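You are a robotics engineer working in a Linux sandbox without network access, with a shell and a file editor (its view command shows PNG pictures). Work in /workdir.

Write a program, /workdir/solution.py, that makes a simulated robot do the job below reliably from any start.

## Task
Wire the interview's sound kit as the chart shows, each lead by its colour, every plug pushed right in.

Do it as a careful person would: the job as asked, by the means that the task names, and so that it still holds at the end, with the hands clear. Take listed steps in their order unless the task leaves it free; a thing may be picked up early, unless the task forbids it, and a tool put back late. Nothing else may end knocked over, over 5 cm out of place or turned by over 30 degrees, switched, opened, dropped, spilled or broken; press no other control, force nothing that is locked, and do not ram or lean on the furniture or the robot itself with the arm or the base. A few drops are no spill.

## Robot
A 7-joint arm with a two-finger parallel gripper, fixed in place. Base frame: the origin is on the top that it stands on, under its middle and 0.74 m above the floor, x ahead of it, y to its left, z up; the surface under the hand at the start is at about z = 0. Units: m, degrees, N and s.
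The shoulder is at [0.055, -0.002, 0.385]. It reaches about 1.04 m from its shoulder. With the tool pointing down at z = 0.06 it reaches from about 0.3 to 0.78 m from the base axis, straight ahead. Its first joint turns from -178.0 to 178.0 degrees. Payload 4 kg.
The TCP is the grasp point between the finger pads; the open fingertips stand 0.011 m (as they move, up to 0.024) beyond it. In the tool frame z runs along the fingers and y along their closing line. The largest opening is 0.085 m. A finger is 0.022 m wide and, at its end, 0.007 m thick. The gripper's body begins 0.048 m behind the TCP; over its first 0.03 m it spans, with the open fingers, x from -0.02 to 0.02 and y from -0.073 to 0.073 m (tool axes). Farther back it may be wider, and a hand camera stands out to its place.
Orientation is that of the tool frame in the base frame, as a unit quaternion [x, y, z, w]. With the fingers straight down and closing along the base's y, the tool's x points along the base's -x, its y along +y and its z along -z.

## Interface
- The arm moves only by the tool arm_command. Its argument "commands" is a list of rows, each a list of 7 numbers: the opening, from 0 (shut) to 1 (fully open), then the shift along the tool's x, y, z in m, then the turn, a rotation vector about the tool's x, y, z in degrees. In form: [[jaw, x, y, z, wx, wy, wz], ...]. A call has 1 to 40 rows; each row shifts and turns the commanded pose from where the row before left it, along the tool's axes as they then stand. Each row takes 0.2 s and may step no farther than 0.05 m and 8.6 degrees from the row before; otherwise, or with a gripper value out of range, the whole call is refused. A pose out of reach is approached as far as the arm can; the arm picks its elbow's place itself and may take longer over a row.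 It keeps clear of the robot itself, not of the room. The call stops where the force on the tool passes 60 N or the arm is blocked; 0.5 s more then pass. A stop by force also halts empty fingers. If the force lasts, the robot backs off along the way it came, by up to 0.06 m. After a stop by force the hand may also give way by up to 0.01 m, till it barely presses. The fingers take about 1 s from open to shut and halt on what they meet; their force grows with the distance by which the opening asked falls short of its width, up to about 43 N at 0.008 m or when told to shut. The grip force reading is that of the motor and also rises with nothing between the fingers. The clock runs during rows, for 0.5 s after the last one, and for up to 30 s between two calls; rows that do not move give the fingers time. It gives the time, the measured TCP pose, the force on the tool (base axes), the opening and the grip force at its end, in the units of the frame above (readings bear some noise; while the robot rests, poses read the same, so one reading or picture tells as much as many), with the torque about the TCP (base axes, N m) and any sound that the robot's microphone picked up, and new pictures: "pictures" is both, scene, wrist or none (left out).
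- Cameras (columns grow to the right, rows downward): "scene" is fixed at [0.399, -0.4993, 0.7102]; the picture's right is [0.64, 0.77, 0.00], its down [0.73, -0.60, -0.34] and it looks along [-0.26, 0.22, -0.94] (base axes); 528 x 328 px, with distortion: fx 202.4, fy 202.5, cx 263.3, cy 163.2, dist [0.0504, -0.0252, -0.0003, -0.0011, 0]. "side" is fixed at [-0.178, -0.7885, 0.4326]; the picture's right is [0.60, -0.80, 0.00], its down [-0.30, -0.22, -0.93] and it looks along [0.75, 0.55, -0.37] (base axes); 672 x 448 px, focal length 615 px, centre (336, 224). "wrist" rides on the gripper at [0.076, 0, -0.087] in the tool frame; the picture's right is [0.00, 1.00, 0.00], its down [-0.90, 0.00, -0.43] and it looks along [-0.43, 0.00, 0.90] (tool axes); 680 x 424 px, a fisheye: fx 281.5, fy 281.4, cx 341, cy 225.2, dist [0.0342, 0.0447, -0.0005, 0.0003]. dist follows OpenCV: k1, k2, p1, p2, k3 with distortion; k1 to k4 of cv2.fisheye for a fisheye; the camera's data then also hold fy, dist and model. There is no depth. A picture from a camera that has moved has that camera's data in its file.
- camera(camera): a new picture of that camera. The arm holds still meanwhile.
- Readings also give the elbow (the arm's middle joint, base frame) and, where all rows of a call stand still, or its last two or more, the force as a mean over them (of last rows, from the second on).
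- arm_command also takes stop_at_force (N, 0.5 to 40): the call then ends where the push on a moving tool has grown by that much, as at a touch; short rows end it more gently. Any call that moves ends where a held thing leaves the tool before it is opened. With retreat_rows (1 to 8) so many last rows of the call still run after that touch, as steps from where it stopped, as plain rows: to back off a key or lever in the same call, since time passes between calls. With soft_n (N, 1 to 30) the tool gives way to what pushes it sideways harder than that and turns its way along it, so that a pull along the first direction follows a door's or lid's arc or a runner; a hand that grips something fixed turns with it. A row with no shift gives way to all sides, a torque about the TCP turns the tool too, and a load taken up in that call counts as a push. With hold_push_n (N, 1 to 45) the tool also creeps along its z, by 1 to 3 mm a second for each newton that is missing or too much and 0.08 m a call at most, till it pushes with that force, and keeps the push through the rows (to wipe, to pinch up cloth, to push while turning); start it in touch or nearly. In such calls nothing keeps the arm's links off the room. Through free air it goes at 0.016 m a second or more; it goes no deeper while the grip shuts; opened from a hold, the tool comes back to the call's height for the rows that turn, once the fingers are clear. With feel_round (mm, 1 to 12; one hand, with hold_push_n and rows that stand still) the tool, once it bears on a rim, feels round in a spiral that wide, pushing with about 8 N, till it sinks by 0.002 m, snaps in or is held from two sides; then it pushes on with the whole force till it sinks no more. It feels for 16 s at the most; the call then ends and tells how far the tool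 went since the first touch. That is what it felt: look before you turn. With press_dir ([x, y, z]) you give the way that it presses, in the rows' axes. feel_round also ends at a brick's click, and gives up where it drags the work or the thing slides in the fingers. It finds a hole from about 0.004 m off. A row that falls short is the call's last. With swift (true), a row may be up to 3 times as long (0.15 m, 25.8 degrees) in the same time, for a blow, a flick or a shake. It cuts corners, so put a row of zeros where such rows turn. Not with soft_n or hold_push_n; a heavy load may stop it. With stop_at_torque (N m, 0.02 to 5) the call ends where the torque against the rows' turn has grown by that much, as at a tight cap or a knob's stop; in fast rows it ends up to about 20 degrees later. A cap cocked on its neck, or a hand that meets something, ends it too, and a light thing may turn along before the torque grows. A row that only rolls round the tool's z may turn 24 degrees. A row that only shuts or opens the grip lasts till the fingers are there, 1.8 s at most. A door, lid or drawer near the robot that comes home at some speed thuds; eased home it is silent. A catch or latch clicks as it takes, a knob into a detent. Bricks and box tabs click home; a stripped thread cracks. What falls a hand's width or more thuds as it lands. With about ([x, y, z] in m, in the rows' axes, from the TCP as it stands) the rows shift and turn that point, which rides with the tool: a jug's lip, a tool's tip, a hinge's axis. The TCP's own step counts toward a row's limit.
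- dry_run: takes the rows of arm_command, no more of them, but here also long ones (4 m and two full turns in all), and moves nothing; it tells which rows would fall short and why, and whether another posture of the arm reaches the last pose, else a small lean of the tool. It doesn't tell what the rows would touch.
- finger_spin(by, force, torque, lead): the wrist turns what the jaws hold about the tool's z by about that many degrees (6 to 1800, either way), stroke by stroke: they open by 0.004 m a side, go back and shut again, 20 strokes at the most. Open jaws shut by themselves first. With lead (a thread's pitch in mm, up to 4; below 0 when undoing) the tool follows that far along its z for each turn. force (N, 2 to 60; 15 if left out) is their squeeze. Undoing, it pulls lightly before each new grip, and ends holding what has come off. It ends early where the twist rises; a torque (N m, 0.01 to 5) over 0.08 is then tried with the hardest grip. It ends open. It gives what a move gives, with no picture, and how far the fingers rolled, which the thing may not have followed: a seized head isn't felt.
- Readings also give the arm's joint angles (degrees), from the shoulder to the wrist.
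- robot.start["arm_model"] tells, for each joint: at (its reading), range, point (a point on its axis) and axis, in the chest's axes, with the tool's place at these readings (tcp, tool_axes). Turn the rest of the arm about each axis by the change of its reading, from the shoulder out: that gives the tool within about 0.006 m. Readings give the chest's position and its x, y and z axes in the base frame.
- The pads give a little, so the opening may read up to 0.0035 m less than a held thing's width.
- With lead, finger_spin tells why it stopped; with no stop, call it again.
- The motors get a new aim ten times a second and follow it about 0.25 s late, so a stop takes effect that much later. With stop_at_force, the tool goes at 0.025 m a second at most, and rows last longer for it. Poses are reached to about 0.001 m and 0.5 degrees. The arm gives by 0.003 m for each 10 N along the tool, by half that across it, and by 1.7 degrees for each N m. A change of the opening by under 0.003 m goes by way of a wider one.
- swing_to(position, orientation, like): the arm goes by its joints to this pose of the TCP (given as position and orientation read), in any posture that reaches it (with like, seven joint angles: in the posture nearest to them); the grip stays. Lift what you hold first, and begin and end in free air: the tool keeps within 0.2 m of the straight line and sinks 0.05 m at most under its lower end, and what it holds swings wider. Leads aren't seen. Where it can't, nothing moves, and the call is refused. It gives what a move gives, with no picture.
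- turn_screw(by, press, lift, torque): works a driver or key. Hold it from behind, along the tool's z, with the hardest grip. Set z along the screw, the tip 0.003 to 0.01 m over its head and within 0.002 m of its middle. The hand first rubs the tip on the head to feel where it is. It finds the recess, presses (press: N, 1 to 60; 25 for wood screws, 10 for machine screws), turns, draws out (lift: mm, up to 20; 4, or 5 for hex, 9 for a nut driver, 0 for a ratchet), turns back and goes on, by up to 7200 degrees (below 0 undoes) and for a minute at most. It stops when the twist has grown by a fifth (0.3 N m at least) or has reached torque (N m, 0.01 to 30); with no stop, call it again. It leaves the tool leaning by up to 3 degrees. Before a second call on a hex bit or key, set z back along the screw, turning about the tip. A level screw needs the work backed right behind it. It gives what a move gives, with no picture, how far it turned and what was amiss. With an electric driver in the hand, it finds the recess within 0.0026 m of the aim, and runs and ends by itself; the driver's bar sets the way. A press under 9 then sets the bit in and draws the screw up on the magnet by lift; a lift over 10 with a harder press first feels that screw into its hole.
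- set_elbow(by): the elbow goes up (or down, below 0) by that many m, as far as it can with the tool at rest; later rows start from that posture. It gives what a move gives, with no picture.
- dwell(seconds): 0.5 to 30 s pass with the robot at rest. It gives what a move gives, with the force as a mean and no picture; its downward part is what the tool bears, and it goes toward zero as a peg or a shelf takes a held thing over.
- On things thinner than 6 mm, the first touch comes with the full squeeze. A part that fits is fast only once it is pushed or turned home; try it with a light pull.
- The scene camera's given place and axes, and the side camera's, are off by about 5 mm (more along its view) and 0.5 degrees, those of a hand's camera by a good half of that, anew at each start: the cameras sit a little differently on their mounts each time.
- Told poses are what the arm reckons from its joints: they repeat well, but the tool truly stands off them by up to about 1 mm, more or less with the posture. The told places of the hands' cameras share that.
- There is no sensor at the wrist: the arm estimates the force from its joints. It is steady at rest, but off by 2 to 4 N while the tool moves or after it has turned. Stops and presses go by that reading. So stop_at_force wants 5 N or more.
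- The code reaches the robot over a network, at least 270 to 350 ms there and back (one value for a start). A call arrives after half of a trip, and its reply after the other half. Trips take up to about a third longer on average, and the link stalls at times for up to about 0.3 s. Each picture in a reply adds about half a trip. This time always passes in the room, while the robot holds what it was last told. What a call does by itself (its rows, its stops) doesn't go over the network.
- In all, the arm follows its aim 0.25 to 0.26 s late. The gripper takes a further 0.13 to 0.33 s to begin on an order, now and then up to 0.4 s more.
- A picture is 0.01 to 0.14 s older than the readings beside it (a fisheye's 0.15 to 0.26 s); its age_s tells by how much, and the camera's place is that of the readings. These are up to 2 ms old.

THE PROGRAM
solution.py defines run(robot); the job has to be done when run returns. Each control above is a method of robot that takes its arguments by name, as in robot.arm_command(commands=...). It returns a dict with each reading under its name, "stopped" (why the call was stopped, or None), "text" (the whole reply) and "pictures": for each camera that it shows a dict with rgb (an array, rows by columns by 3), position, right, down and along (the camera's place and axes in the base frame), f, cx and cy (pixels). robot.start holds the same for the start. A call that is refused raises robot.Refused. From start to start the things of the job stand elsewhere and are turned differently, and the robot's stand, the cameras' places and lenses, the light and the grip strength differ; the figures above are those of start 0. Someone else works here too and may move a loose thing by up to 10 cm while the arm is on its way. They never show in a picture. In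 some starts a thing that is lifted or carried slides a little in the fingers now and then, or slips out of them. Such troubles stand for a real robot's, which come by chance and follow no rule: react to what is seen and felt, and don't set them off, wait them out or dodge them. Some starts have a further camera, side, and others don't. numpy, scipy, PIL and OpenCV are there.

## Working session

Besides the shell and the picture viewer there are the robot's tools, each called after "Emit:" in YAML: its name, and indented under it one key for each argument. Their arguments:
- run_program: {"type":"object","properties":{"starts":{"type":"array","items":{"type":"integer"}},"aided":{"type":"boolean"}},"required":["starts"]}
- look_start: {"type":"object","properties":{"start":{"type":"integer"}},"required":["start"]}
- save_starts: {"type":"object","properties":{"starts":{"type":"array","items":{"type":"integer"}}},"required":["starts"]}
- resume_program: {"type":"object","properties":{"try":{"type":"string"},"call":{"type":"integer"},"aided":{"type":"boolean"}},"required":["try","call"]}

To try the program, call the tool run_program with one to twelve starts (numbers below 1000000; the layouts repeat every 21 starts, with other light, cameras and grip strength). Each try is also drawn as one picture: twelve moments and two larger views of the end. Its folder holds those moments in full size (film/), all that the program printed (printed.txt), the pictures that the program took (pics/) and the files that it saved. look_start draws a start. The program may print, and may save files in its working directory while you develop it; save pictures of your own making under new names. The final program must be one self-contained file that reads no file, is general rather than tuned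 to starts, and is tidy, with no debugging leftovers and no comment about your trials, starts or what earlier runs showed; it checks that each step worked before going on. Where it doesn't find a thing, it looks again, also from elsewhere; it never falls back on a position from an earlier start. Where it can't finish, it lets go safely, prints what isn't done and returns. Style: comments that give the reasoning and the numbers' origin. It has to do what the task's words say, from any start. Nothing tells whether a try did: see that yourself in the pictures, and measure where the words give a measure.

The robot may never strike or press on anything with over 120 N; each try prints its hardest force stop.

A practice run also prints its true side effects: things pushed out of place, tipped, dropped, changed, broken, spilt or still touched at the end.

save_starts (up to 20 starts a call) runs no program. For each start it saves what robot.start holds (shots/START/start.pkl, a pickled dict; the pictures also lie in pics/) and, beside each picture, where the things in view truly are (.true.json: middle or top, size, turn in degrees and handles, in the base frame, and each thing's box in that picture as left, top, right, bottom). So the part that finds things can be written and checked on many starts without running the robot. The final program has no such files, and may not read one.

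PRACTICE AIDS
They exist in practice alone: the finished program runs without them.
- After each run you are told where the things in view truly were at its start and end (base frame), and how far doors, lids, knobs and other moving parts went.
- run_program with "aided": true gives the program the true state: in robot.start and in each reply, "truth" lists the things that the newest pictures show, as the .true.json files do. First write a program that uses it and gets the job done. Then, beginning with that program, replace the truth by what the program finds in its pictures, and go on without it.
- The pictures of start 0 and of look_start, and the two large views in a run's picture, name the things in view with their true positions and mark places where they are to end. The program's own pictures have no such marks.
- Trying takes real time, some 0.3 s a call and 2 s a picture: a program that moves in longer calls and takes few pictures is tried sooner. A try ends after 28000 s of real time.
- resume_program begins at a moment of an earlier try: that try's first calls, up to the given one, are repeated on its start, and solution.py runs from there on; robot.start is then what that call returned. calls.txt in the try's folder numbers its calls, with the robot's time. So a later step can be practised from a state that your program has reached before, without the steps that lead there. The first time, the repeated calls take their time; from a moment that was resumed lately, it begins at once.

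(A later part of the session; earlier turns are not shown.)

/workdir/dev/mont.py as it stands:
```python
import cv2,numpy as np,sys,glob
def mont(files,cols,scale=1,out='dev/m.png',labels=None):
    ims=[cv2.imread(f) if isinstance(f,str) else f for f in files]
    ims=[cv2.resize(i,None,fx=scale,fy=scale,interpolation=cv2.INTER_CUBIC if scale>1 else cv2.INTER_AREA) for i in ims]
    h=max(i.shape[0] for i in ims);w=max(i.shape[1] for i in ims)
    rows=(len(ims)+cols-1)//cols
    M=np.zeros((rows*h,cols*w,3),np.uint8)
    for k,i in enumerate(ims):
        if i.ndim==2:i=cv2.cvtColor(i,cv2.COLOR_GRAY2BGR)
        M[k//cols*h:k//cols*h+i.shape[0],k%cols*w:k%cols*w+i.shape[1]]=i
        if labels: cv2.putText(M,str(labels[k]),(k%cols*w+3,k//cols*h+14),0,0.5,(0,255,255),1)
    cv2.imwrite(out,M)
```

View /workdir/dev/m1.png

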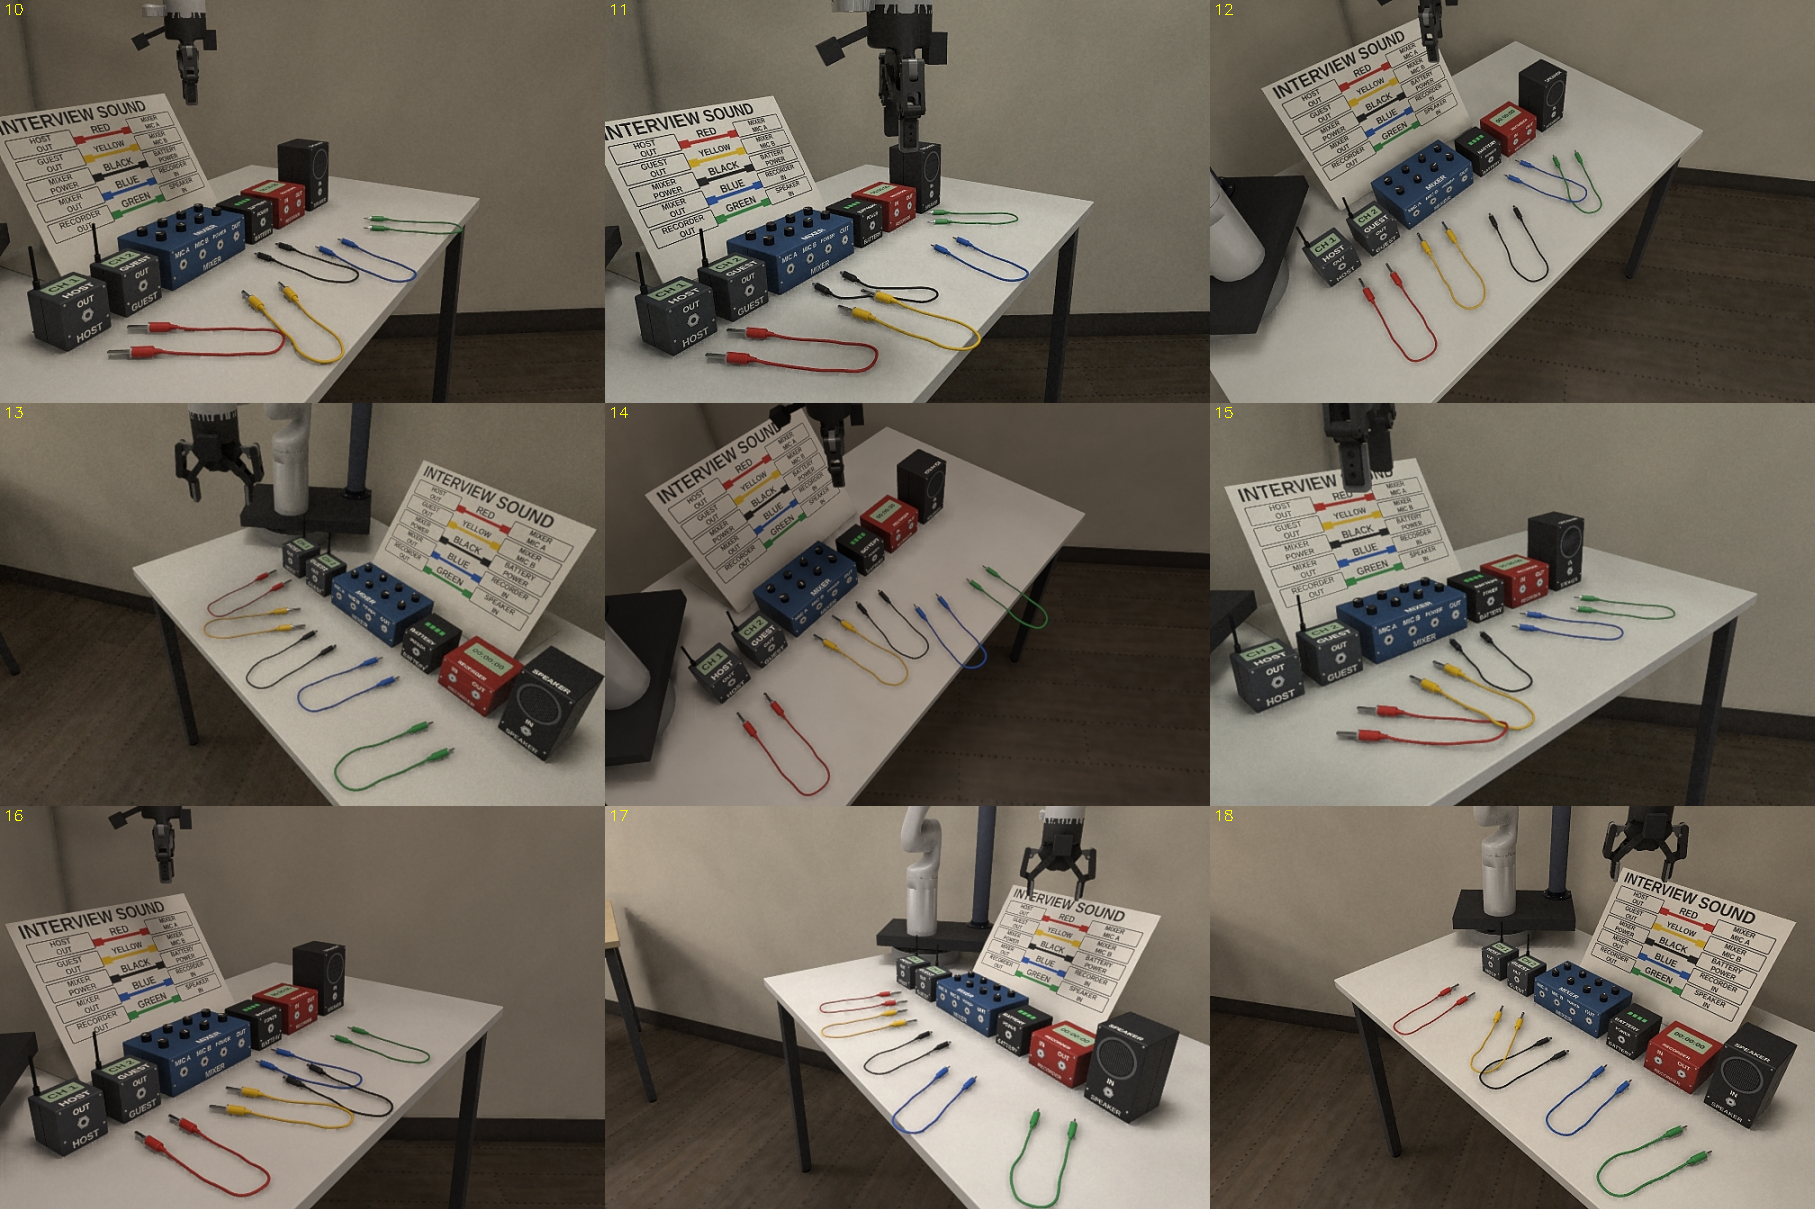

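Emit:
save_starts:
  starts: [20,21,30,42]

```text
shots/20: start.pkl, pics/000_scene.true.json, pics/000_wrist.true.json, pics/000_side.true.json
shots/21: start.pkl, pics/000_scene.true.json, pics/000_wrist.true.json, pics/000_side.true.json
shots/30: start.pkl, pics/000_scene.true.json, pics/000_wrist.true.json, pics/000_side.true.json
shots/42: start.pkl, pics/000_scene.true.json, pics/000_wrist.true.json, pics/000_side.true.json
```

```bash
cd /workdir; cat > dev/base.py <<'E'
import numpy as np, cv2
from scipy.spatial.transform import Rotation as Rot
def unit(v): v=np.asarray(v,float); return v/np.linalg.norm(v)
def rot(axis,deg): return Rot.from_rotvec(unit(axis)*np.radians(deg)).as_matrix()
UP=np.array([0,0,1.])
def tool_frame(heading,pitch=0,roll=0):
    f=np.array([np.cos(np.radians(heading)),np.sin(np.radians(heading)),0])
    R=np.column_stack([-f,np.cross(-UP,-f),-UP])
    R=rot(np.cross(f,UP),pitch)@R
    return rot(f,roll)@R
class Kin:
    def __init__(s,st):
        m=st['arm_model']; s.at=np.array(m['at']); s.rng=np.array(m['range'])
        A=np.array(st['chest axes']).T; c=np.array(st['chest position'])
        s.pt=np.array(m['point'])@A.T+c; s.ax=np.array(m['axis'])@A.T; s.ax/=np.linalg.norm(s.ax,axis=1)[:,None]
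        s.p0=np.array(st['position']); s.R0=Rot.from_quat(st['orientation']).as_matrix()
    def fk(s,q):
        R=np.eye(3);t=np.zeros(3);P=[];A=[]
        Rs=Rot.from_rotvec(s.ax*np.radians(q-s.at)[:,None]).as_matrix()
        for i in range(7):
            P.append(R@s.pt[i]+t);A.append(R@s.ax[i])
            t=t+R@(s.pt[i]-Rs[i]@s.pt[i]);R=R@Rs[i]
        return R@s.p0+t,R@s.R0,np.array(P),np.array(A)
    def ik(s,p,R,q0=None):
        if q0 is None:
            b=np.degrees(np.arctan2(*(p-0.3*R[:,2]-s.pt[1])[1::-1]))
            h=np.degrees(np.arctan2(-R[1,0],-R[0,0]))
            q0=np.array([b,35,0,90,0,55,(h-b+360)%360-180.])
        q=np.array(q0,float)
        for it in range(150):
            pp,RR,P,A=s.fk(q)
            e=np.r_[p-pp,0.3*Rot.from_matrix(R@RR.T).as_rotvec()]
            if np.linalg.norm(e)<2e-4:break
            J=np.vstack([np.cross(A,pp-P).T,0.3*A.T])
            W=np.array([1,1,0.15,1,1,1,1])
            dq=np.degrees(W*(J.T@np.linalg.solve((J*W)@J.T+1e-4*np.eye(6),e)))
            dq*=min(1,15/np.abs(dq).max())
            q=np.clip(q+dq,s.rng[:,0],s.rng[:,1])
        return q,np.linalg.norm(e)
class Arm:
    def __init__(s,robot):
        s.r=robot;s.st=robot.start;s.jaw=min(1,s.st['finger_gap']/0.085)
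        try: s.k=Kin(robot.start)
        except KeyError: s.k=None
    @property
    def p(s): return np.array(s.st['position'])
    @property
    def R(s): return Rot.from_quat(s.st['orientation']).as_matrix()
    def rows(s,p,R,step=0.04,turn=8,p0=None,R0=None):
        p0=s.p if p0 is None else p0;R0=s.R if R0 is None else R0
        w=Rot.from_matrix(R0.T@R).as_rotvec()
        n=int(max(1,np.ceil(np.linalg.norm(p-p0)/step),np.ceil(np.degrees(np.linalg.norm(w))/turn)))
        return [[s.jaw,*map(float,(R0@Rot.from_rotvec(w*i/n).as_matrix()).T@(p-p0)/n),*map(float,np.degrees(w)/n)] for i in range(n)]
    def cmd(s,rows,**k):
        k.setdefault('pictures','none')
        for i in range(0,len(rows),40):
            s.st=s.r.arm_command(commands=rows[i:i+40],**k)
            if s.st['stopped']:break
        return s.st
    def move(s,p,R=None,step=0.04,turn=8,**k):
        R=s.R if R is None else R
        return s.cmd(s.rows(np.array(p,float),R,step,turn),**k)
    def swing(s,p,R):
        q,e=s.k.ik(np.array(p,float),R)
        s.st=s.r.swing_to(position=list(map(float,p)),orientation=list(map(float,Rot.from_matrix(R).as_quat())),like=list(map(float,q)))
        return q,e
    def look(s,cam='wrist'):
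        r=s.r.camera(camera=cam); return r['pictures'][cam]
    def show(s,tag=''):
        st=s.st
        print(tag,'t',st['clock'],'p',st['position'],'F',st['contact_force'],'T',st['ft_torque'],'gap',st['finger_gap'],st['finger_force'],'q',st['joint angles'],'stop',st['stopped'],flush=True)
E
cat > solution.py <<'E'
import sys,os,time,pickle
print(os.getcwd(),os.listdir('.'))
sys.path.insert(0,'/workdir/dev')
from base import *
def run(robot):
    t0=time.time()
    a=Arm(robot)
    print([t['name'] for t in robot.start.get('truth',[])])
    print(a.swing([0.35,-0.25,0.3],tool_frame(90,0)));a.show(); print(a.st['text'])
    r=robot.camera(camera='wrist');print(r.keys());print(r['text']);print(r.get('truth'))
    for p,pi,ro in [([0.6,-0.25,0.3],0,0),([0.6,-0.25,0.2],20,0),([0.75,-0.25,0.2],20,0),([0.75,-0.2,0.08],25,0),([0.65,-0.2,0.08],25,0),([0.55,-0.2,0.08],25,0),([0.45,-0.2,0.08],25,0),([0.35,-0.2,0.08],25,0),([0.25,-0.2,0.08],25,0)]:
        a.move(p,tool_frame(90,pi,ro),pictures='wrist');a.show()
        print(time.time()-t0)
    a.jaw=0.15
    a.move([0.25,-0.2,0.08],pictures='wrist');a.show();print(a.st['text'])
    a.look('side');a.look('scene')
E
```

```text
(no output)
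```

Emit:
run_program:
  starts: [0]
  aided: true

```text
start 0: the program ran to its end; ended at 27 s after 14 calls; force stops 0; side effects: none; picture: runs/003_start0/film.png
truly, at the start (base frame, m): red lead middle [0.236, -0.363, 0.003]; red plug middle [0.226, -0.244, 0.007], turned -10.0 degrees; red plug middle [0.285, -0.254, 0.007], turned -10.0 degrees; yellow lead middle [0.357, -0.326, 0.003]; yellow plug middle [0.364, -0.206, 0.007], turned -18.0 degrees; yellow plug middle [0.421, -0.225, 0.007], turned -18.0 degrees; black lead middle [0.54, -0.308, 0.002]; black plug middle [0.493, -0.208, 0.006], turned 9.0 degrees; black plug middle [0.553, -0.198, 0.006], turned 9.0 degrees; blue lead middle [0.644, -0.4, 0.002]; blue plug middle [0.6, -0.297, 0.006], turned 7.0 degrees; blue plug middle [0.66, -0.29, 0.006], turned 7.0 degrees; green lead middle [0.894, -0.302, 0.002]; green plug middle [0.818, -0.22, 0.006], turned 27.0 degrees; green plug middle [0.871, -0.192, 0.006], turned 27.0 degrees
truly, at the end (base frame, m): red lead middle [0.236, -0.363, 0.003]; red plug middle [0.226, -0.244, 0.007], turned -10.0 degrees; red plug middle [0.285, -0.254, 0.007], turned -10.0 degrees; yellow lead middle [0.357, -0.326, 0.003]; yellow plug middle [0.364, -0.206, 0.007], turned -18.0 degrees; yellow plug middle [0.421, -0.225, 0.007], turned -18.0 degrees; black lead middle [0.54, -0.308, 0.002]; black plug middle [0.493, -0.208, 0.006], turned 9.0 degrees; black plug middle [0.553, -0.198, 0.006], turned 9.0 degrees; blue lead middle [0.644, -0.4, 0.002]; blue plug middle [0.6, -0.297, 0.006], turned 7.0 degrees; blue plug middle [0.66, -0.29, 0.006], turned 7.0 degrees; green lead middle [0.894, -0.302, 0.002]; green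 plug middle [0.818, -0.22, 0.006], turned 27.0 degrees; green plug middle [0.871, -0.192, 0.006], turned 27.0 degrees; wiring chart middle [0.456, 0.119, 0.133], turned -2.0 degrees
': [0.012, 0.012, 0.054], 'yaw': 27.0, 'tilt': 90, 'foot_top_z': [0.0, 0.012]}, {'name': 'green plug', 'centre': [0.871, -0.192, 0.006], 'size': [0.012, 0.012, 0.054], 'yaw': 27.0, 'tilt': 90, 'foot_top_z': [0.0, 0.012]}, {'name': 'wiring chart', 'centre': [0.456, 0.119, 0.133], 'size': [0.42, 0.193, 0.265], 'yaw': -2.0, 'tilt': 0, 'foot_top_z': [0.0, 0.265]}]
 t 6.9 p [0.6001, -0.2507, 0.3001] F [-6.6, 0.7, -2.0] T [-0.37, -0.85, 0.2] gap 0.0852 0.1 q [-24.9, 43.9, 0.5, 60.5, -0.6, 75.7, -64.6] stop None
7.406725168228149
 t 8.7 p [0.5997, -0.2498, 0.2005] F [-6.0, 1.3, -2.1] T [-0.19, -0.51, -0.16] gap 0.0852 0.1 q [-36.6, 57.8, -7.8, 54.9, -10.6, 78.2, -54.9] stop None
10.381315231323242
 t 11.2 p [0.6968, -0.2495, 0.1994] F [-5.8, -0.1, -0.8] T [-0.19, -0.53, -0.01] gap 0.0852 0.1 q [-29.4, 81.2, -4.7, 1.6, -13.5, 106.2, -64.5] stop None
13.535375833511353
 t 14.0 p [0.7073, -0.2358, 0.1701] F [-5.5, 2.1, -1.2] T [-0.5, -0.55, 0.13] gap 0.0852 0.1 q [-28.3, 83.6, 1.9, 1.4, -21.1, 104.0, -64.8] stop None
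16.886581420898438
 t 16.2 p [0.651, -0.2005, 0.0801] F [-5.7, 0.4, -1.6] T [-0.11, -0.6, -0.15] gap 0.0852 0.2 q [-29.7, 72.1, -0.6, 47.1, -22.1, 74.4, -52.2] stop None
19.973812103271484
 t 17.9 p [0.5493, -0.2, 0.0805] F [-5.5, -0.2, -0.7] T [-0.21, -0.46, -0.05] gap 0.0852 0.1 q [-34.9, 61.6, -1.4, 73.9, -22.2, 60.9, -42.6] stop None
22.41127038002014
 t 19.6 p [0.4504, -0.2002, 0.0799] F [-4.9, 0.5, -2.4] T [-0.15, -0.48, -0.11] gap 0.0852 0.0 q [-41.5, 55.1, -2.0, 92.6, -22.0, 51.4, -33.0] stop None
25.106720447540283
 t 21.3 p [0.3498, -0.2001, 0.08] F [-6.5, 0.0, -1.7] T [0.07, -0.63, -0.17] gap 0.0852 0.1 q [-50.5, 50.6, -2.2, 107.9, -21.6, 42.9, -22.4] stop None
27.950016736984253
 t 23.0 p [0.2492, -0.1998, 0.0803] F [-4.6, -0.1, -2.1] T [-0.02, -0.33, -0.14] gap 0.0852 0.0 q [-61.3, 47.9, -1.1, 119.4, -19.3, 36.4, -11.6] stop None
30.558358907699585
 t 25.3 p [0.2507, -0.2004, 0.0798] F [-5.7, 0.4, -1.5] T [-0.06, -0.41, -0.32] gap 0.0132 0.1 q [-60.9, 48.0, -1.0, 119.1, -19.4, 36.6, -12.0] stop None
clock: 25.3
position: [0.2507, -0.2004, 0.0798]
orientation: [-0.689, 0.691, 0.154, 0.153]
contact_force: [-5.7, 0.4, -1.5]
ft_torque: [-0.06, -0.41, -0.32]
finger_gap: 0.0132
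finger_force: 0.1
joint angles: [-60.9, 48.0, -1.0, 119.1, -19.4, 36.6, -12.0]
elbow: [0.2071, -0.2761, 0.666]
joints allow a turn about the tool's z of: [210.0, -270.0]
chest position: [0.0001, -0.0, 0.3848]
chest axes: [[1.0, 0.0, 0.0], [0.0, 1.0, 0.0], [0.0, 0.0, 1.0]]
```

```bash
cd /workdir; ls runs/003_start0 runs/003_start0/*/; cut -c1-400 runs/003_start0/printed.txt | head -40; cat runs/003_start0/calls.txt | cut -c1-200; python3 -c "
import sys;sys.path.insert(0,'dev')
from mont import *
f=sorted(glob.glob('runs/003_start0/pics/*.png'));print(f)
mont(f[-12:],3,1,'dev/m1.png',[x[-14:] for x in f[-12:]])"
```

```text
runs/003_start0:
calls.txt
film
film.png
pics
printed.txt
solution.py

runs/003_start0/film/:
00_0s.png
01_7s.png
02_7s.png
03_14s.png
04_14s.png
05_20s.png
06_20s.png
07_25s.png
08_25s.png
09_26s.png
10_26s.png
11_27s.png

runs/003_start0/pics/:
000_scene.json
000_scene.png
000_side.json
000_side.png
000_wrist.json
000_wrist.png
002_wrist.json
002_wrist.png
003_wrist.json
003_wrist.png
005_wrist.json
005_wrist.png
006_wrist.json
006_wrist.png
007_wrist.json
007_wrist.png
009_wrist.json
009_wrist.png
010_wrist.json
010_wrist.png
011_wrist.json
011_wrist.png
013_wrist.json
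013_wrist.png
014_wrist.json
014_wrist.png
015_wrist.json
015_wrist.png
017_side.json
017_side.png
018_scene.json
018_scene.png
/workdir/runs/003_start0 ['.link', 'solution.py', 'printed.txt', 'pics']
['red lead', 'red plug', 'red plug', 'yellow lead', 'yellow plug', 'yellow plug', 'black lead', 'black plug', 'black plug', 'blue lead', 'blue plug', 'blue plug', 'green lead', 'green plug', 'green plug']
(array([-4.10562851e+01,  1.70575308e+01, -1.09007658e-01,  1.07320840e+02,
        8.62729792e-02,  5.56476487e+01, -4.90958498e+01]), np.float64(6.8203919012900665e-06))
 t 3.9 p [0.3498, -0.2497, 0.3006] F [-6.4, 0.3, -1.9] T [-0.22, -0.83, 0.25] gap 0.0852 0.1 q [-41.1, 17.0, -0.5, 107.3, 0.5, 55.7, -49.5] stop None
clock: 3.9
position: [0.3498, -0.2497, 0.3006]
orientation: [0.708, -0.707, 0.0, 0.003]
contact_force: [-6.4, 0.3, -1.9]
ft_torque: [-0.22, -0.83, 0.25]
finger_gap: 0.0852
finger_force: 0.1
joint angles: [-41.1, 17.0, -0.5, 107.3, 0.5, 55.7, -49.5]
elbow: [0.149, -0.085, 0.7869]
chest position: [0.0001, -0.0, 0.3848]
chest axes: [[1.0, 0.0, 0.0], [0.0, 1.0, 0.0], [0.0, 0.0, 1.0]]
dict_keys(['stopped', 'text', 'taken', 'truth', 'pictures'])
taken
[{'name': 'red lead', 'centre': [0.236, -0.363, 0.003], 'corners': [[0.203, -0.421, 0.002], [0.248, -0.431, 0.002], [0.28, -0.286, 0.007], [0.22, -0.276, 0.007]], 'top_z': 0.007}, {'name': 'red plug', 'centre': [0.226, -0.244, 0.007], 'size': [0.014, 0.014, 0.07], 'yaw': -10.0, 'tilt': 90, 'foot_top_z': [0.0, 0.014]}, {'name': 'red plug', 'centre': [0.285, -0.254, 0.007], 'size': [0.014, 0.014, 0.
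 t 6.9 p [0.6001, -0.2507, 0.3001] F [-6.6, 0.7, -2.0] T [-0.37, -0.85, 0.2] gap 0.0852 0.1 q [-24.9, 43.9, 0.5, 60.5, -0.6, 75.7, -64.6] stop None
7.406725168228149
 t 8.7 p [0.5997, -0.2498, 0.2005] F [-6.0, 1.3, -2.1] T [-0.19, -0.51, -0.16] gap 0.0852 0.1 q [-36.6, 57.8, -7.8, 54.9, -10.6, 78.2, -54.9] stop None
10.381315231323242
 t 11.2 p [0.6968, -0.2495, 0.1994] F [-5.8, -0.1, -0.8] T [-0.19, -0.53, -0.01] gap 0.0852 0.1 q [-29.4, 81.2, -4.7, 1.6, -13.5, 106.2, -64.5] stop None
13.535375833511353
 t 14.0 p [0.7073, -0.2358, 0.1701] F [-5.5, 2.1, -1.2] T [-0.5, -0.55, 0.13] gap 0.0852 0.1 q [-28.3, 83.6, 1.9, 1.4, -21.1, 104.0, -64.8] stop None
16.886581420898438
 t 16.2 p [0.651, -0.2005, 0.0801] F [-5.7, 0.4, -1.6] T [-0.11, -0.6, -0.15] gap 0.0852 0.2 q [-29.7, 72.1, -0.6, 47.1, -22.1, 74.4, -52.2] stop None
19.973812103271484
 t 17.9 p [0.5493, -0.2, 0.0805] F [-5.5, -0.2, -0.7] T [-0.21, -0.46, -0.05] gap 0.0852 0.1 q [-34.9, 61.6, -1.4, 73.9, -22.2, 60.9, -42.6] stop None
22.41127038002014
 t 19.6 p [0.4504, -0.2002, 0.0799] F [-4.9, 0.5, -2.4] T [-0.15, -0.48, -0.11] gap 0.0852 0.0 q [-41.5, 55.1, -2.0, 92.6, -22.0, 51.4, -33.0] stop None
25.106720447540283
 t 21.3 p [0.3498, -0.2001, 0.08] F [-6.5, 0.0, -1.7] T [0.07, -0.63, -0.17] gap 0.0852 0.1 q [-50.5, 50.6, -2.2, 107.9, -21.6, 42.9, -22.4] stop None
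27.950016736984253
 t 23.0 p [0.2492, -0.1998, 0.0803] F [-4.6, -0.1, -2.1] T [-0.02, -0.33, -0.14] gap 0.0852 0.0 q [-61.3, 47.9, -1.1, 119.4, -19.3, 36.4, -11.6] stop None
30.558358907699585
 t 25.3 p [0.2507, -0.2004, 0.0798] F [-5.7, 0.4, -1.5] T [-0.06, -0.41, -0.32] gap 0.0132 0.1 q [-60.9, 48.0, -1.0, 119.1, -19.4, 36.6, -12.0] stop None
clock: 25.3
position: [0.2507, -0.2004, 0.0798]
1 3.9 s swing_to
2 4.3 s camera
3 6.9 s arm_command
4 8.7 s arm_command
5 11.2 s arm_command
6 14.0 s arm_command
7 16.2 s arm_command
8 17.9 s arm_command
9 19.6 s arm_command
10 21.3 s arm_command
11 23.0 s arm_command
12 25.3 s arm_command
13 25.9 s camera
14 26.4 s camera
['runs/003_start0/pics/000_scene.png', 'runs/003_start0/pics/000_side.png', 'runs/003_start0/pics/000_wrist.png', 'runs/003_start0/pics/002_wrist.png', 'runs/003_start0/pics/003_wrist.png', 'runs/003_start0/pics/005_wrist.png', 'runs/003_start0/pics/006_wrist.png', 'runs/003_start0/pics/007_wrist.png', 'runs/003_start0/pics/009_wrist.png', 'runs/003_start0/pics/010_wrist.png', 'runs/003_start0/pics/011_wrist.png', 'runs/003_start0/pics/013_wrist.png', 'runs/003_start0/pics/014_wrist.png', 'runs/003_start0/pics/015_wrist.png', 'runs/003_start0/pics/017_side.png', 'runs/003_start0/pics/018_scene.png']
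```

View /workdir/dev/m1.png

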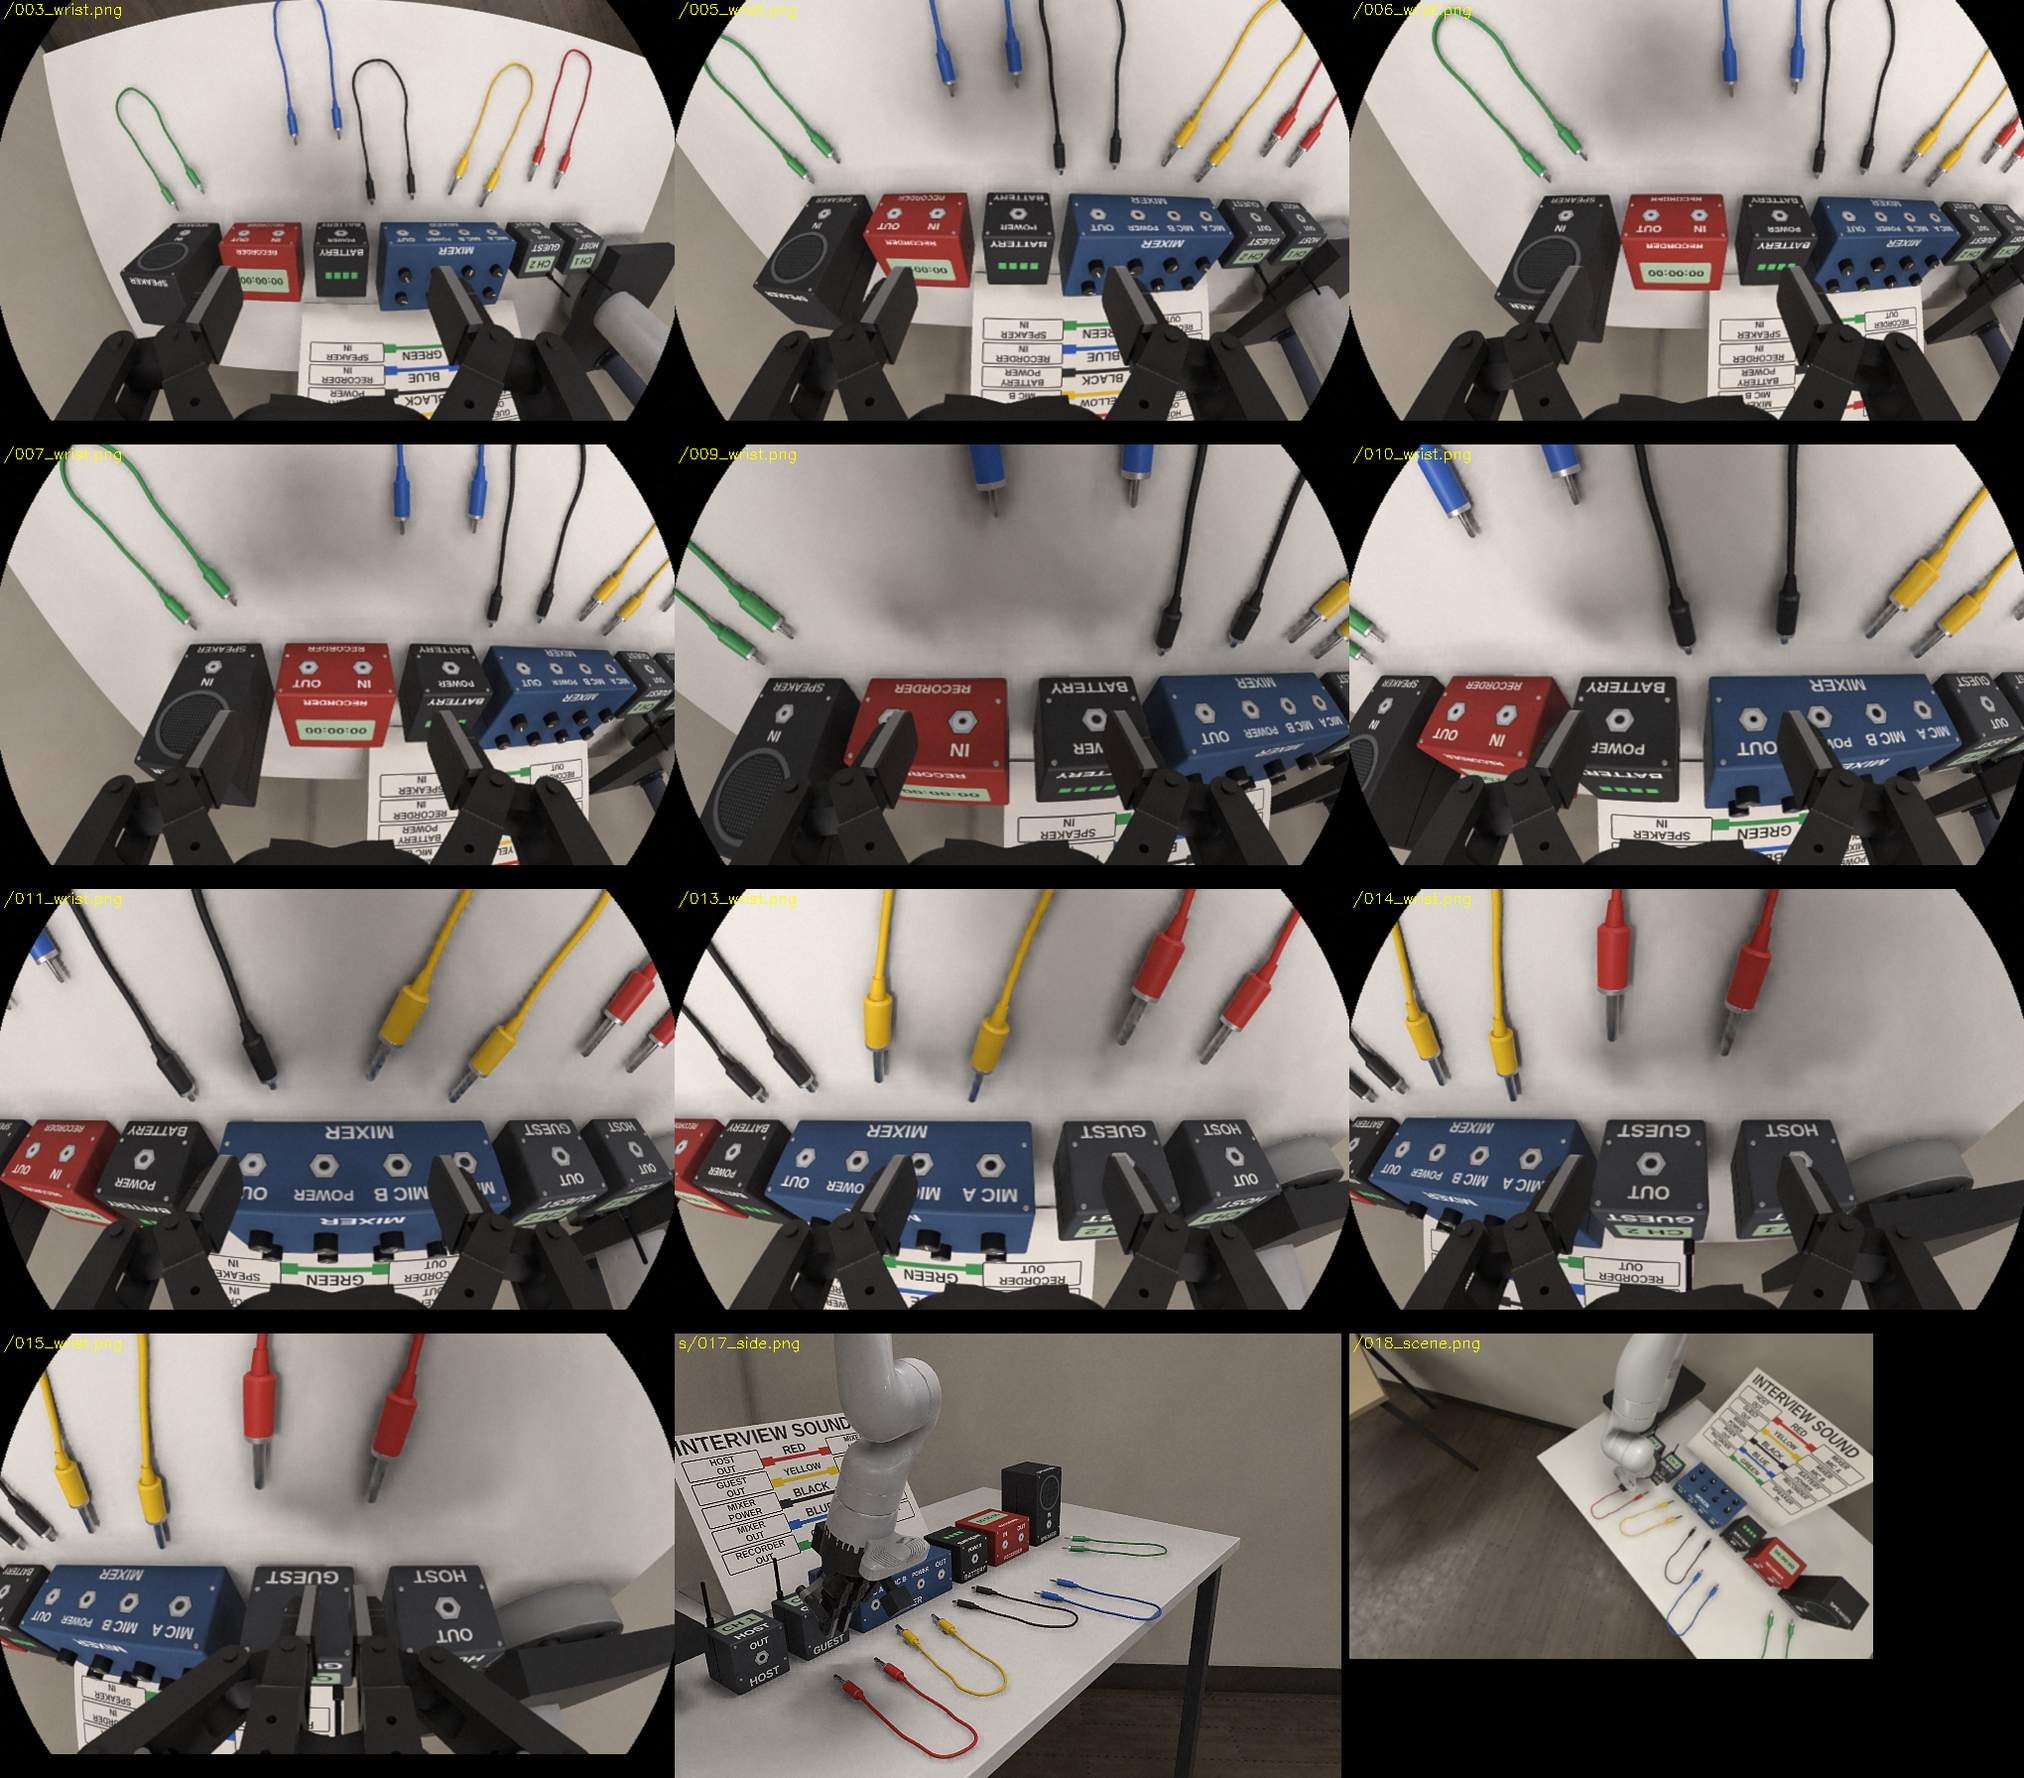

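```bash
cd /workdir; cat >> dev/base.py <<'E'
class View:
    def __init__(s,d):
        s.rgb=np.asarray(d['rgb']); s.c=np.array(d['position'],float)
        M=np.array([d['right'],d['down'],d['along']],float); u,_,vt=np.linalg.svd(M); s.M=u@vt
        s.f=np.array([d['f'],d.get('fy',d['f'])]);s.pp=np.array([d['cx'],d['cy']]);s.model=d.get('model');s.k=np.array(d.get('dist',np.zeros(5)),float)
    def project(s,P):
        q=(np.asarray(P,float)-s.c)@s.M.T
        x,y,z=q[...,0],q[...,1],q[...,2];k=s.k
        if s.model=='fisheye':
            r=np.maximum(np.hypot(x,y),1e-9);t=np.arctan2(r,z);t2=t*t
            g=t*(1+t2*(k[0]+t2*(k[1]+t2*(k[2]+t2*k[3]))))/r
            u,v=x*g,y*g
        else:
            z=np.maximum(z,1e-6);x=x/z;y=y/z;r2=np.minimum(x*x+y*y,3);g=1+r2*(k[0]+r2*(k[1]+r2*k[4]))
            u=x*g+2*k[2]*x*y+k[3]*(r2+2*x*x);v=y*g+k[2]*(r2+2*y*y)+2*k[3]*x*y
        return np.stack([u,v],-1)*s.f+s.pp
    def ray(s,uv):
        n=(np.asarray(uv,float)-s.pp)/s.f;k=s.k
        rd=np.maximum(np.linalg.norm(n,axis=-1,keepdims=True),1e-9);t=rd.copy()
        for _ in range(12):
            t2=t*t
            t=rd/(1+t2*(k[0]+t2*(k[1]+t2*(k[2]+t2*k[3])))) if s.model=='fisheye' else rd/(1+t2*(k[0]+t2*k[1]))
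        if s.model!='fisheye':t=np.arctan(t)
        return np.concatenate([n/rd*np.sin(t),np.cos(t)],-1)@s.M
    def hit(s,uv,p,n):
        d=s.ray(uv);return s.c+d*(np.dot(np.asarray(p)-s.c,n)/(d@n))[...,None]
    def sample(s,P,img=None):
        uv=s.project(P).astype(np.float32)
        return cv2.remap(s.rgb if img is None else img,uv[...,0],uv[...,1],cv2.INTER_CUBIC)
def load(f):
    import json
    d=json.load(open(f[:-4]+'.json'));d['rgb']=cv2.imread(f)[...,::-1].copy();return View(d)
def grid(o,a,b,ra,rb,res):
    A,B=np.meshgrid(np.arange(ra[0],ra[1]+res/2,res),np.arange(rb[0],rb[1]+res/2,res))
    return np.asarray(o,float)+A[...,None]*np.asarray(a,float)+B[...,None]*np.asarray(b,float)
def tri(views,uvs):
    A=np.zeros((3,3));b=np.zeros(3)
    for v,uv in zip(views,uvs):
        d=v.ray(uv);Q=np.eye(3)-np.outer(d,d);A+=Q;b+=Q@v.c
    return np.linalg.solve(A,b)
E
python3 -c "
import sys;sys.path.insert(0,'dev')
from mont import *;from base import *
V={n:load(f'runs/003_start0/pics/{n:03d}_wrist.png') for n in (7,9,10,11,13,14,15)}
P=tri([V[10],V[11]],[(1767-1360,725-448),(255,1173-896)]);print('mix out',P)
print('mic a',tri([V[13],V[15]],[(997-680,1173-896),(181,1619-1344)]))
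print('guest',tri([V[14],V[13],V[11]],[(1663-1360,1172-896),(1128-680,1170-896),(573,1164-896)]))
print('host',tri([V[15],V[13]],[(451,1620-1344),(1250-680,1165-896)]))
print('bat',tri([V[9],V[10]],[(1103-680,725-448),(1631-1360,725-448)]))
print('rec in',tri([V[9],V[10]],[(969-680,727-448),(1518-1360,721-448)]))
print('spk',tri([V[9],V[7]],[(793-680,719-448),(217,676-448)]))
ims=[]
for n,x in ((9,0.75),(10,0.58),(11,0.43),(13,0.37),(14,0.25)):
    ims.append(V[n].sample(grid([x,P[1],0],[1,0,0],[0,0,-1],(-.13,.13),(-.09,.01),0.0003))[...,::-1])
for n,x,y in ((14,0.26,-0.25),(10,0.56,-0.24),(9,0.64,-0.29)):
    ims.append(V[n].sample(grid([x,y,0.0065],[1,0,0],[0,-1,0],(-.13,.13),(-.06,.04),0.0003))[...,::-1])
mont(ims,2,1,'dev/m1.png')
"
```

```text
mix out [ 0.50820614 -0.14749489  0.03926976]
mic a [ 0.36720119 -0.14471719  0.03725316]
guest [ 0.27704551 -0.15220404  0.04055312]
host [ 0.18309628 -0.15729765  0.04408116]
bat [ 0.59813968 -0.14322787  0.0363488 ]
rec in [ 0.68800068 -0.1431205   0.03735345]
spk [ 0.83863494 -0.14051851  0.03858232]
```

View /workdir/dev/m1.png

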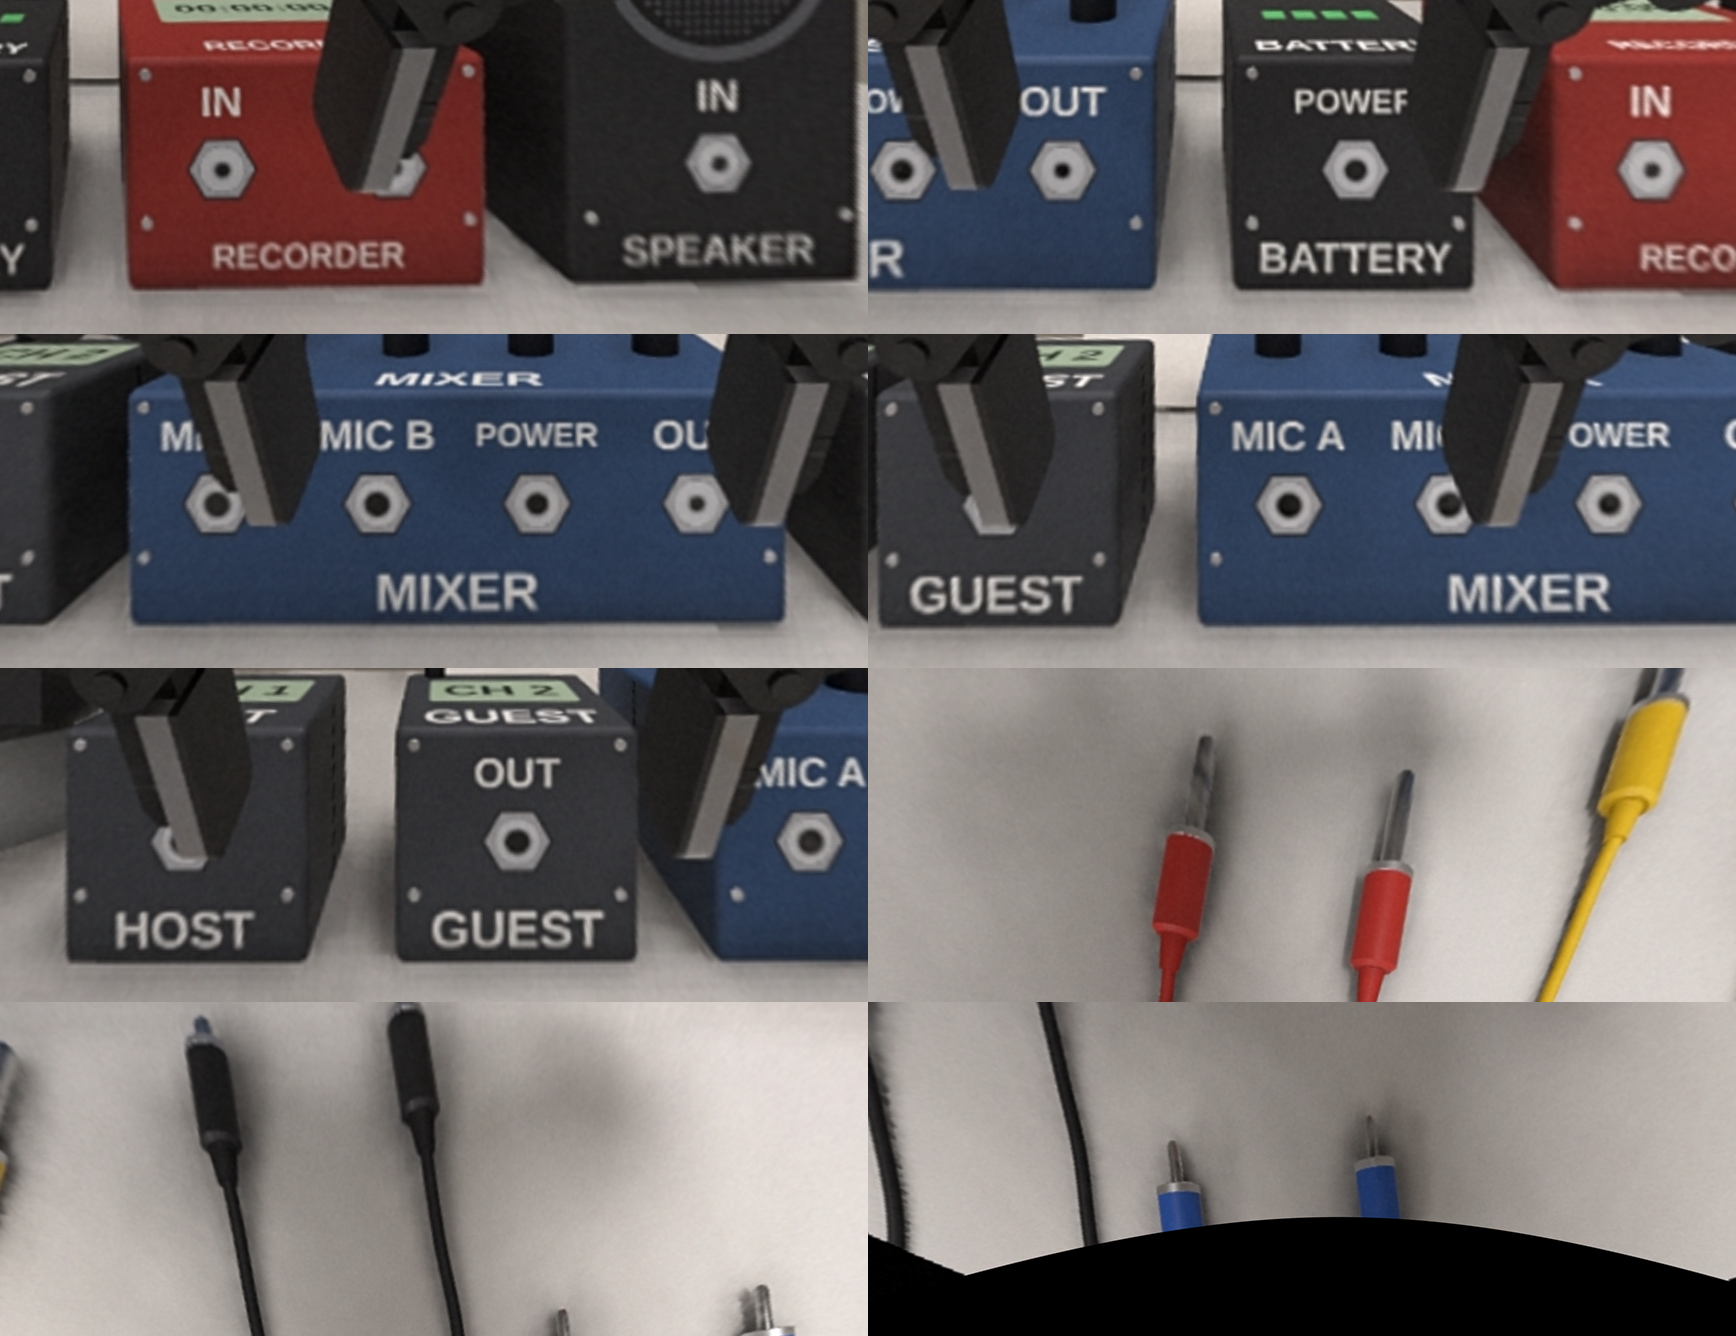

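```bash
cd /workdir; cat > solution.py <<'E'
import sys,os,time,pickle
sys.path.insert(0,'/workdir/dev')
from base import *
SH={'red':.005,'yellow':.005,'black':.015,'blue':.013,'green':.013}
PIN={'red':.03,'yellow':.03,'black':.01,'blue':.014,'green':.014}
def run(robot):
    a=Arm(robot)
    def truth(col): return [(t['centre'],t['yaw'],t['tilt']) for t in a.st.get('truth',[]) if t['name']==col+' plug']
    def tail(): print('   ',[l for l in a.st['text'].split('\n') if l.split(':')[0] not in ('clock','position','orientation','contact_force','ft_torque','finger_gap','finger_force','joint angles','elbow','chest position','chest axes')],set(a.st)-{'clock','position','orientation','contact_force','ft_torque','finger_gap','finger_force','joint angles','elbow','chest position','chest axes'})
    a.swing([0.3,-0.25,0.15],tool_frame(90,15));a.move(a.p,pictures='wrist')
    for col,idx,jx in (('red',0,0.183),('red',1,0.364),('blue',0,0.508)):
        tr=sorted(truth(col));print(tr)
        c,yaw,_=tr[idx]
        h=yaw+90;d=np.array([np.cos(np.radians(h)),np.sin(np.radians(h)),0]);th=15
        R=tool_frame(h,th);G=np.array(c)+d*(SH[col]-.017)
        r=c[2]; dd=(r-0.0005-0.011*np.sin(np.radians(th)))/np.cos(np.radians(th))
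        tcp=G-R[:,2]*(0.024-dd)
        a.jaw=0.028/0.085
        a.move(tcp+[0,0,.04],R,pictures='wrist');a.show('hover')
        a.move(tcp+[0,0,.006],R);a.show('low')
        a.move(tcp-[0,0,.004],R,step=0.001,stop_at_force=5,pictures='wrist');a.show('touch');print(tcp);tail()
        a.move(a.p+[0,0,0.001],R);a.show('up')
        a.jaw=0;a.cmd([[0,0,0,0,0,0,0]],pictures='wrist');a.show('grip');print(truth(col))
        Gt=a.R.T@(G-a.p);Gt[1]=0;print('Gt',Gt)
        a.move(a.p+[0,0,.03],R,pictures='wrist');a.show('lift');print(truth(col))
        R=tool_frame(90,th);f=np.array([0,1.,0]);J=np.array([jx,-0.145,0.036])
        pre=J-f*(0.017+PIN[col]+0.01)-R@Gt
        a.move(pre,R,step=0.02,pictures='wrist');a.show('pre');print(truth(col));a.look('side')
        a.move(pre+f*0.02,R,step=0.002,stop_at_force=5,pictures='wrist');a.show('in');tail();print(truth(col))
        a.cmd([[0,0,0,0,0,0,0]]*5,hold_push_n=20,feel_round=4,press_dir=list(R.T@f),pictures='wrist');a.show('feel');tail();print(truth(col));a.look('side')
        a.jaw=0.028/0.085;a.cmd([[a.jaw,0,0,0,0,0,0]],pictures='wrist');a.show('open');print(truth(col))
        a.move(a.p-R[:,2]*0.08,pictures='wrist');a.show('away');print(truth(col));a.look('side')
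        a.move([0.45,-0.25,0.25],pictures='wrist')
E
```

```text
(no output)
```

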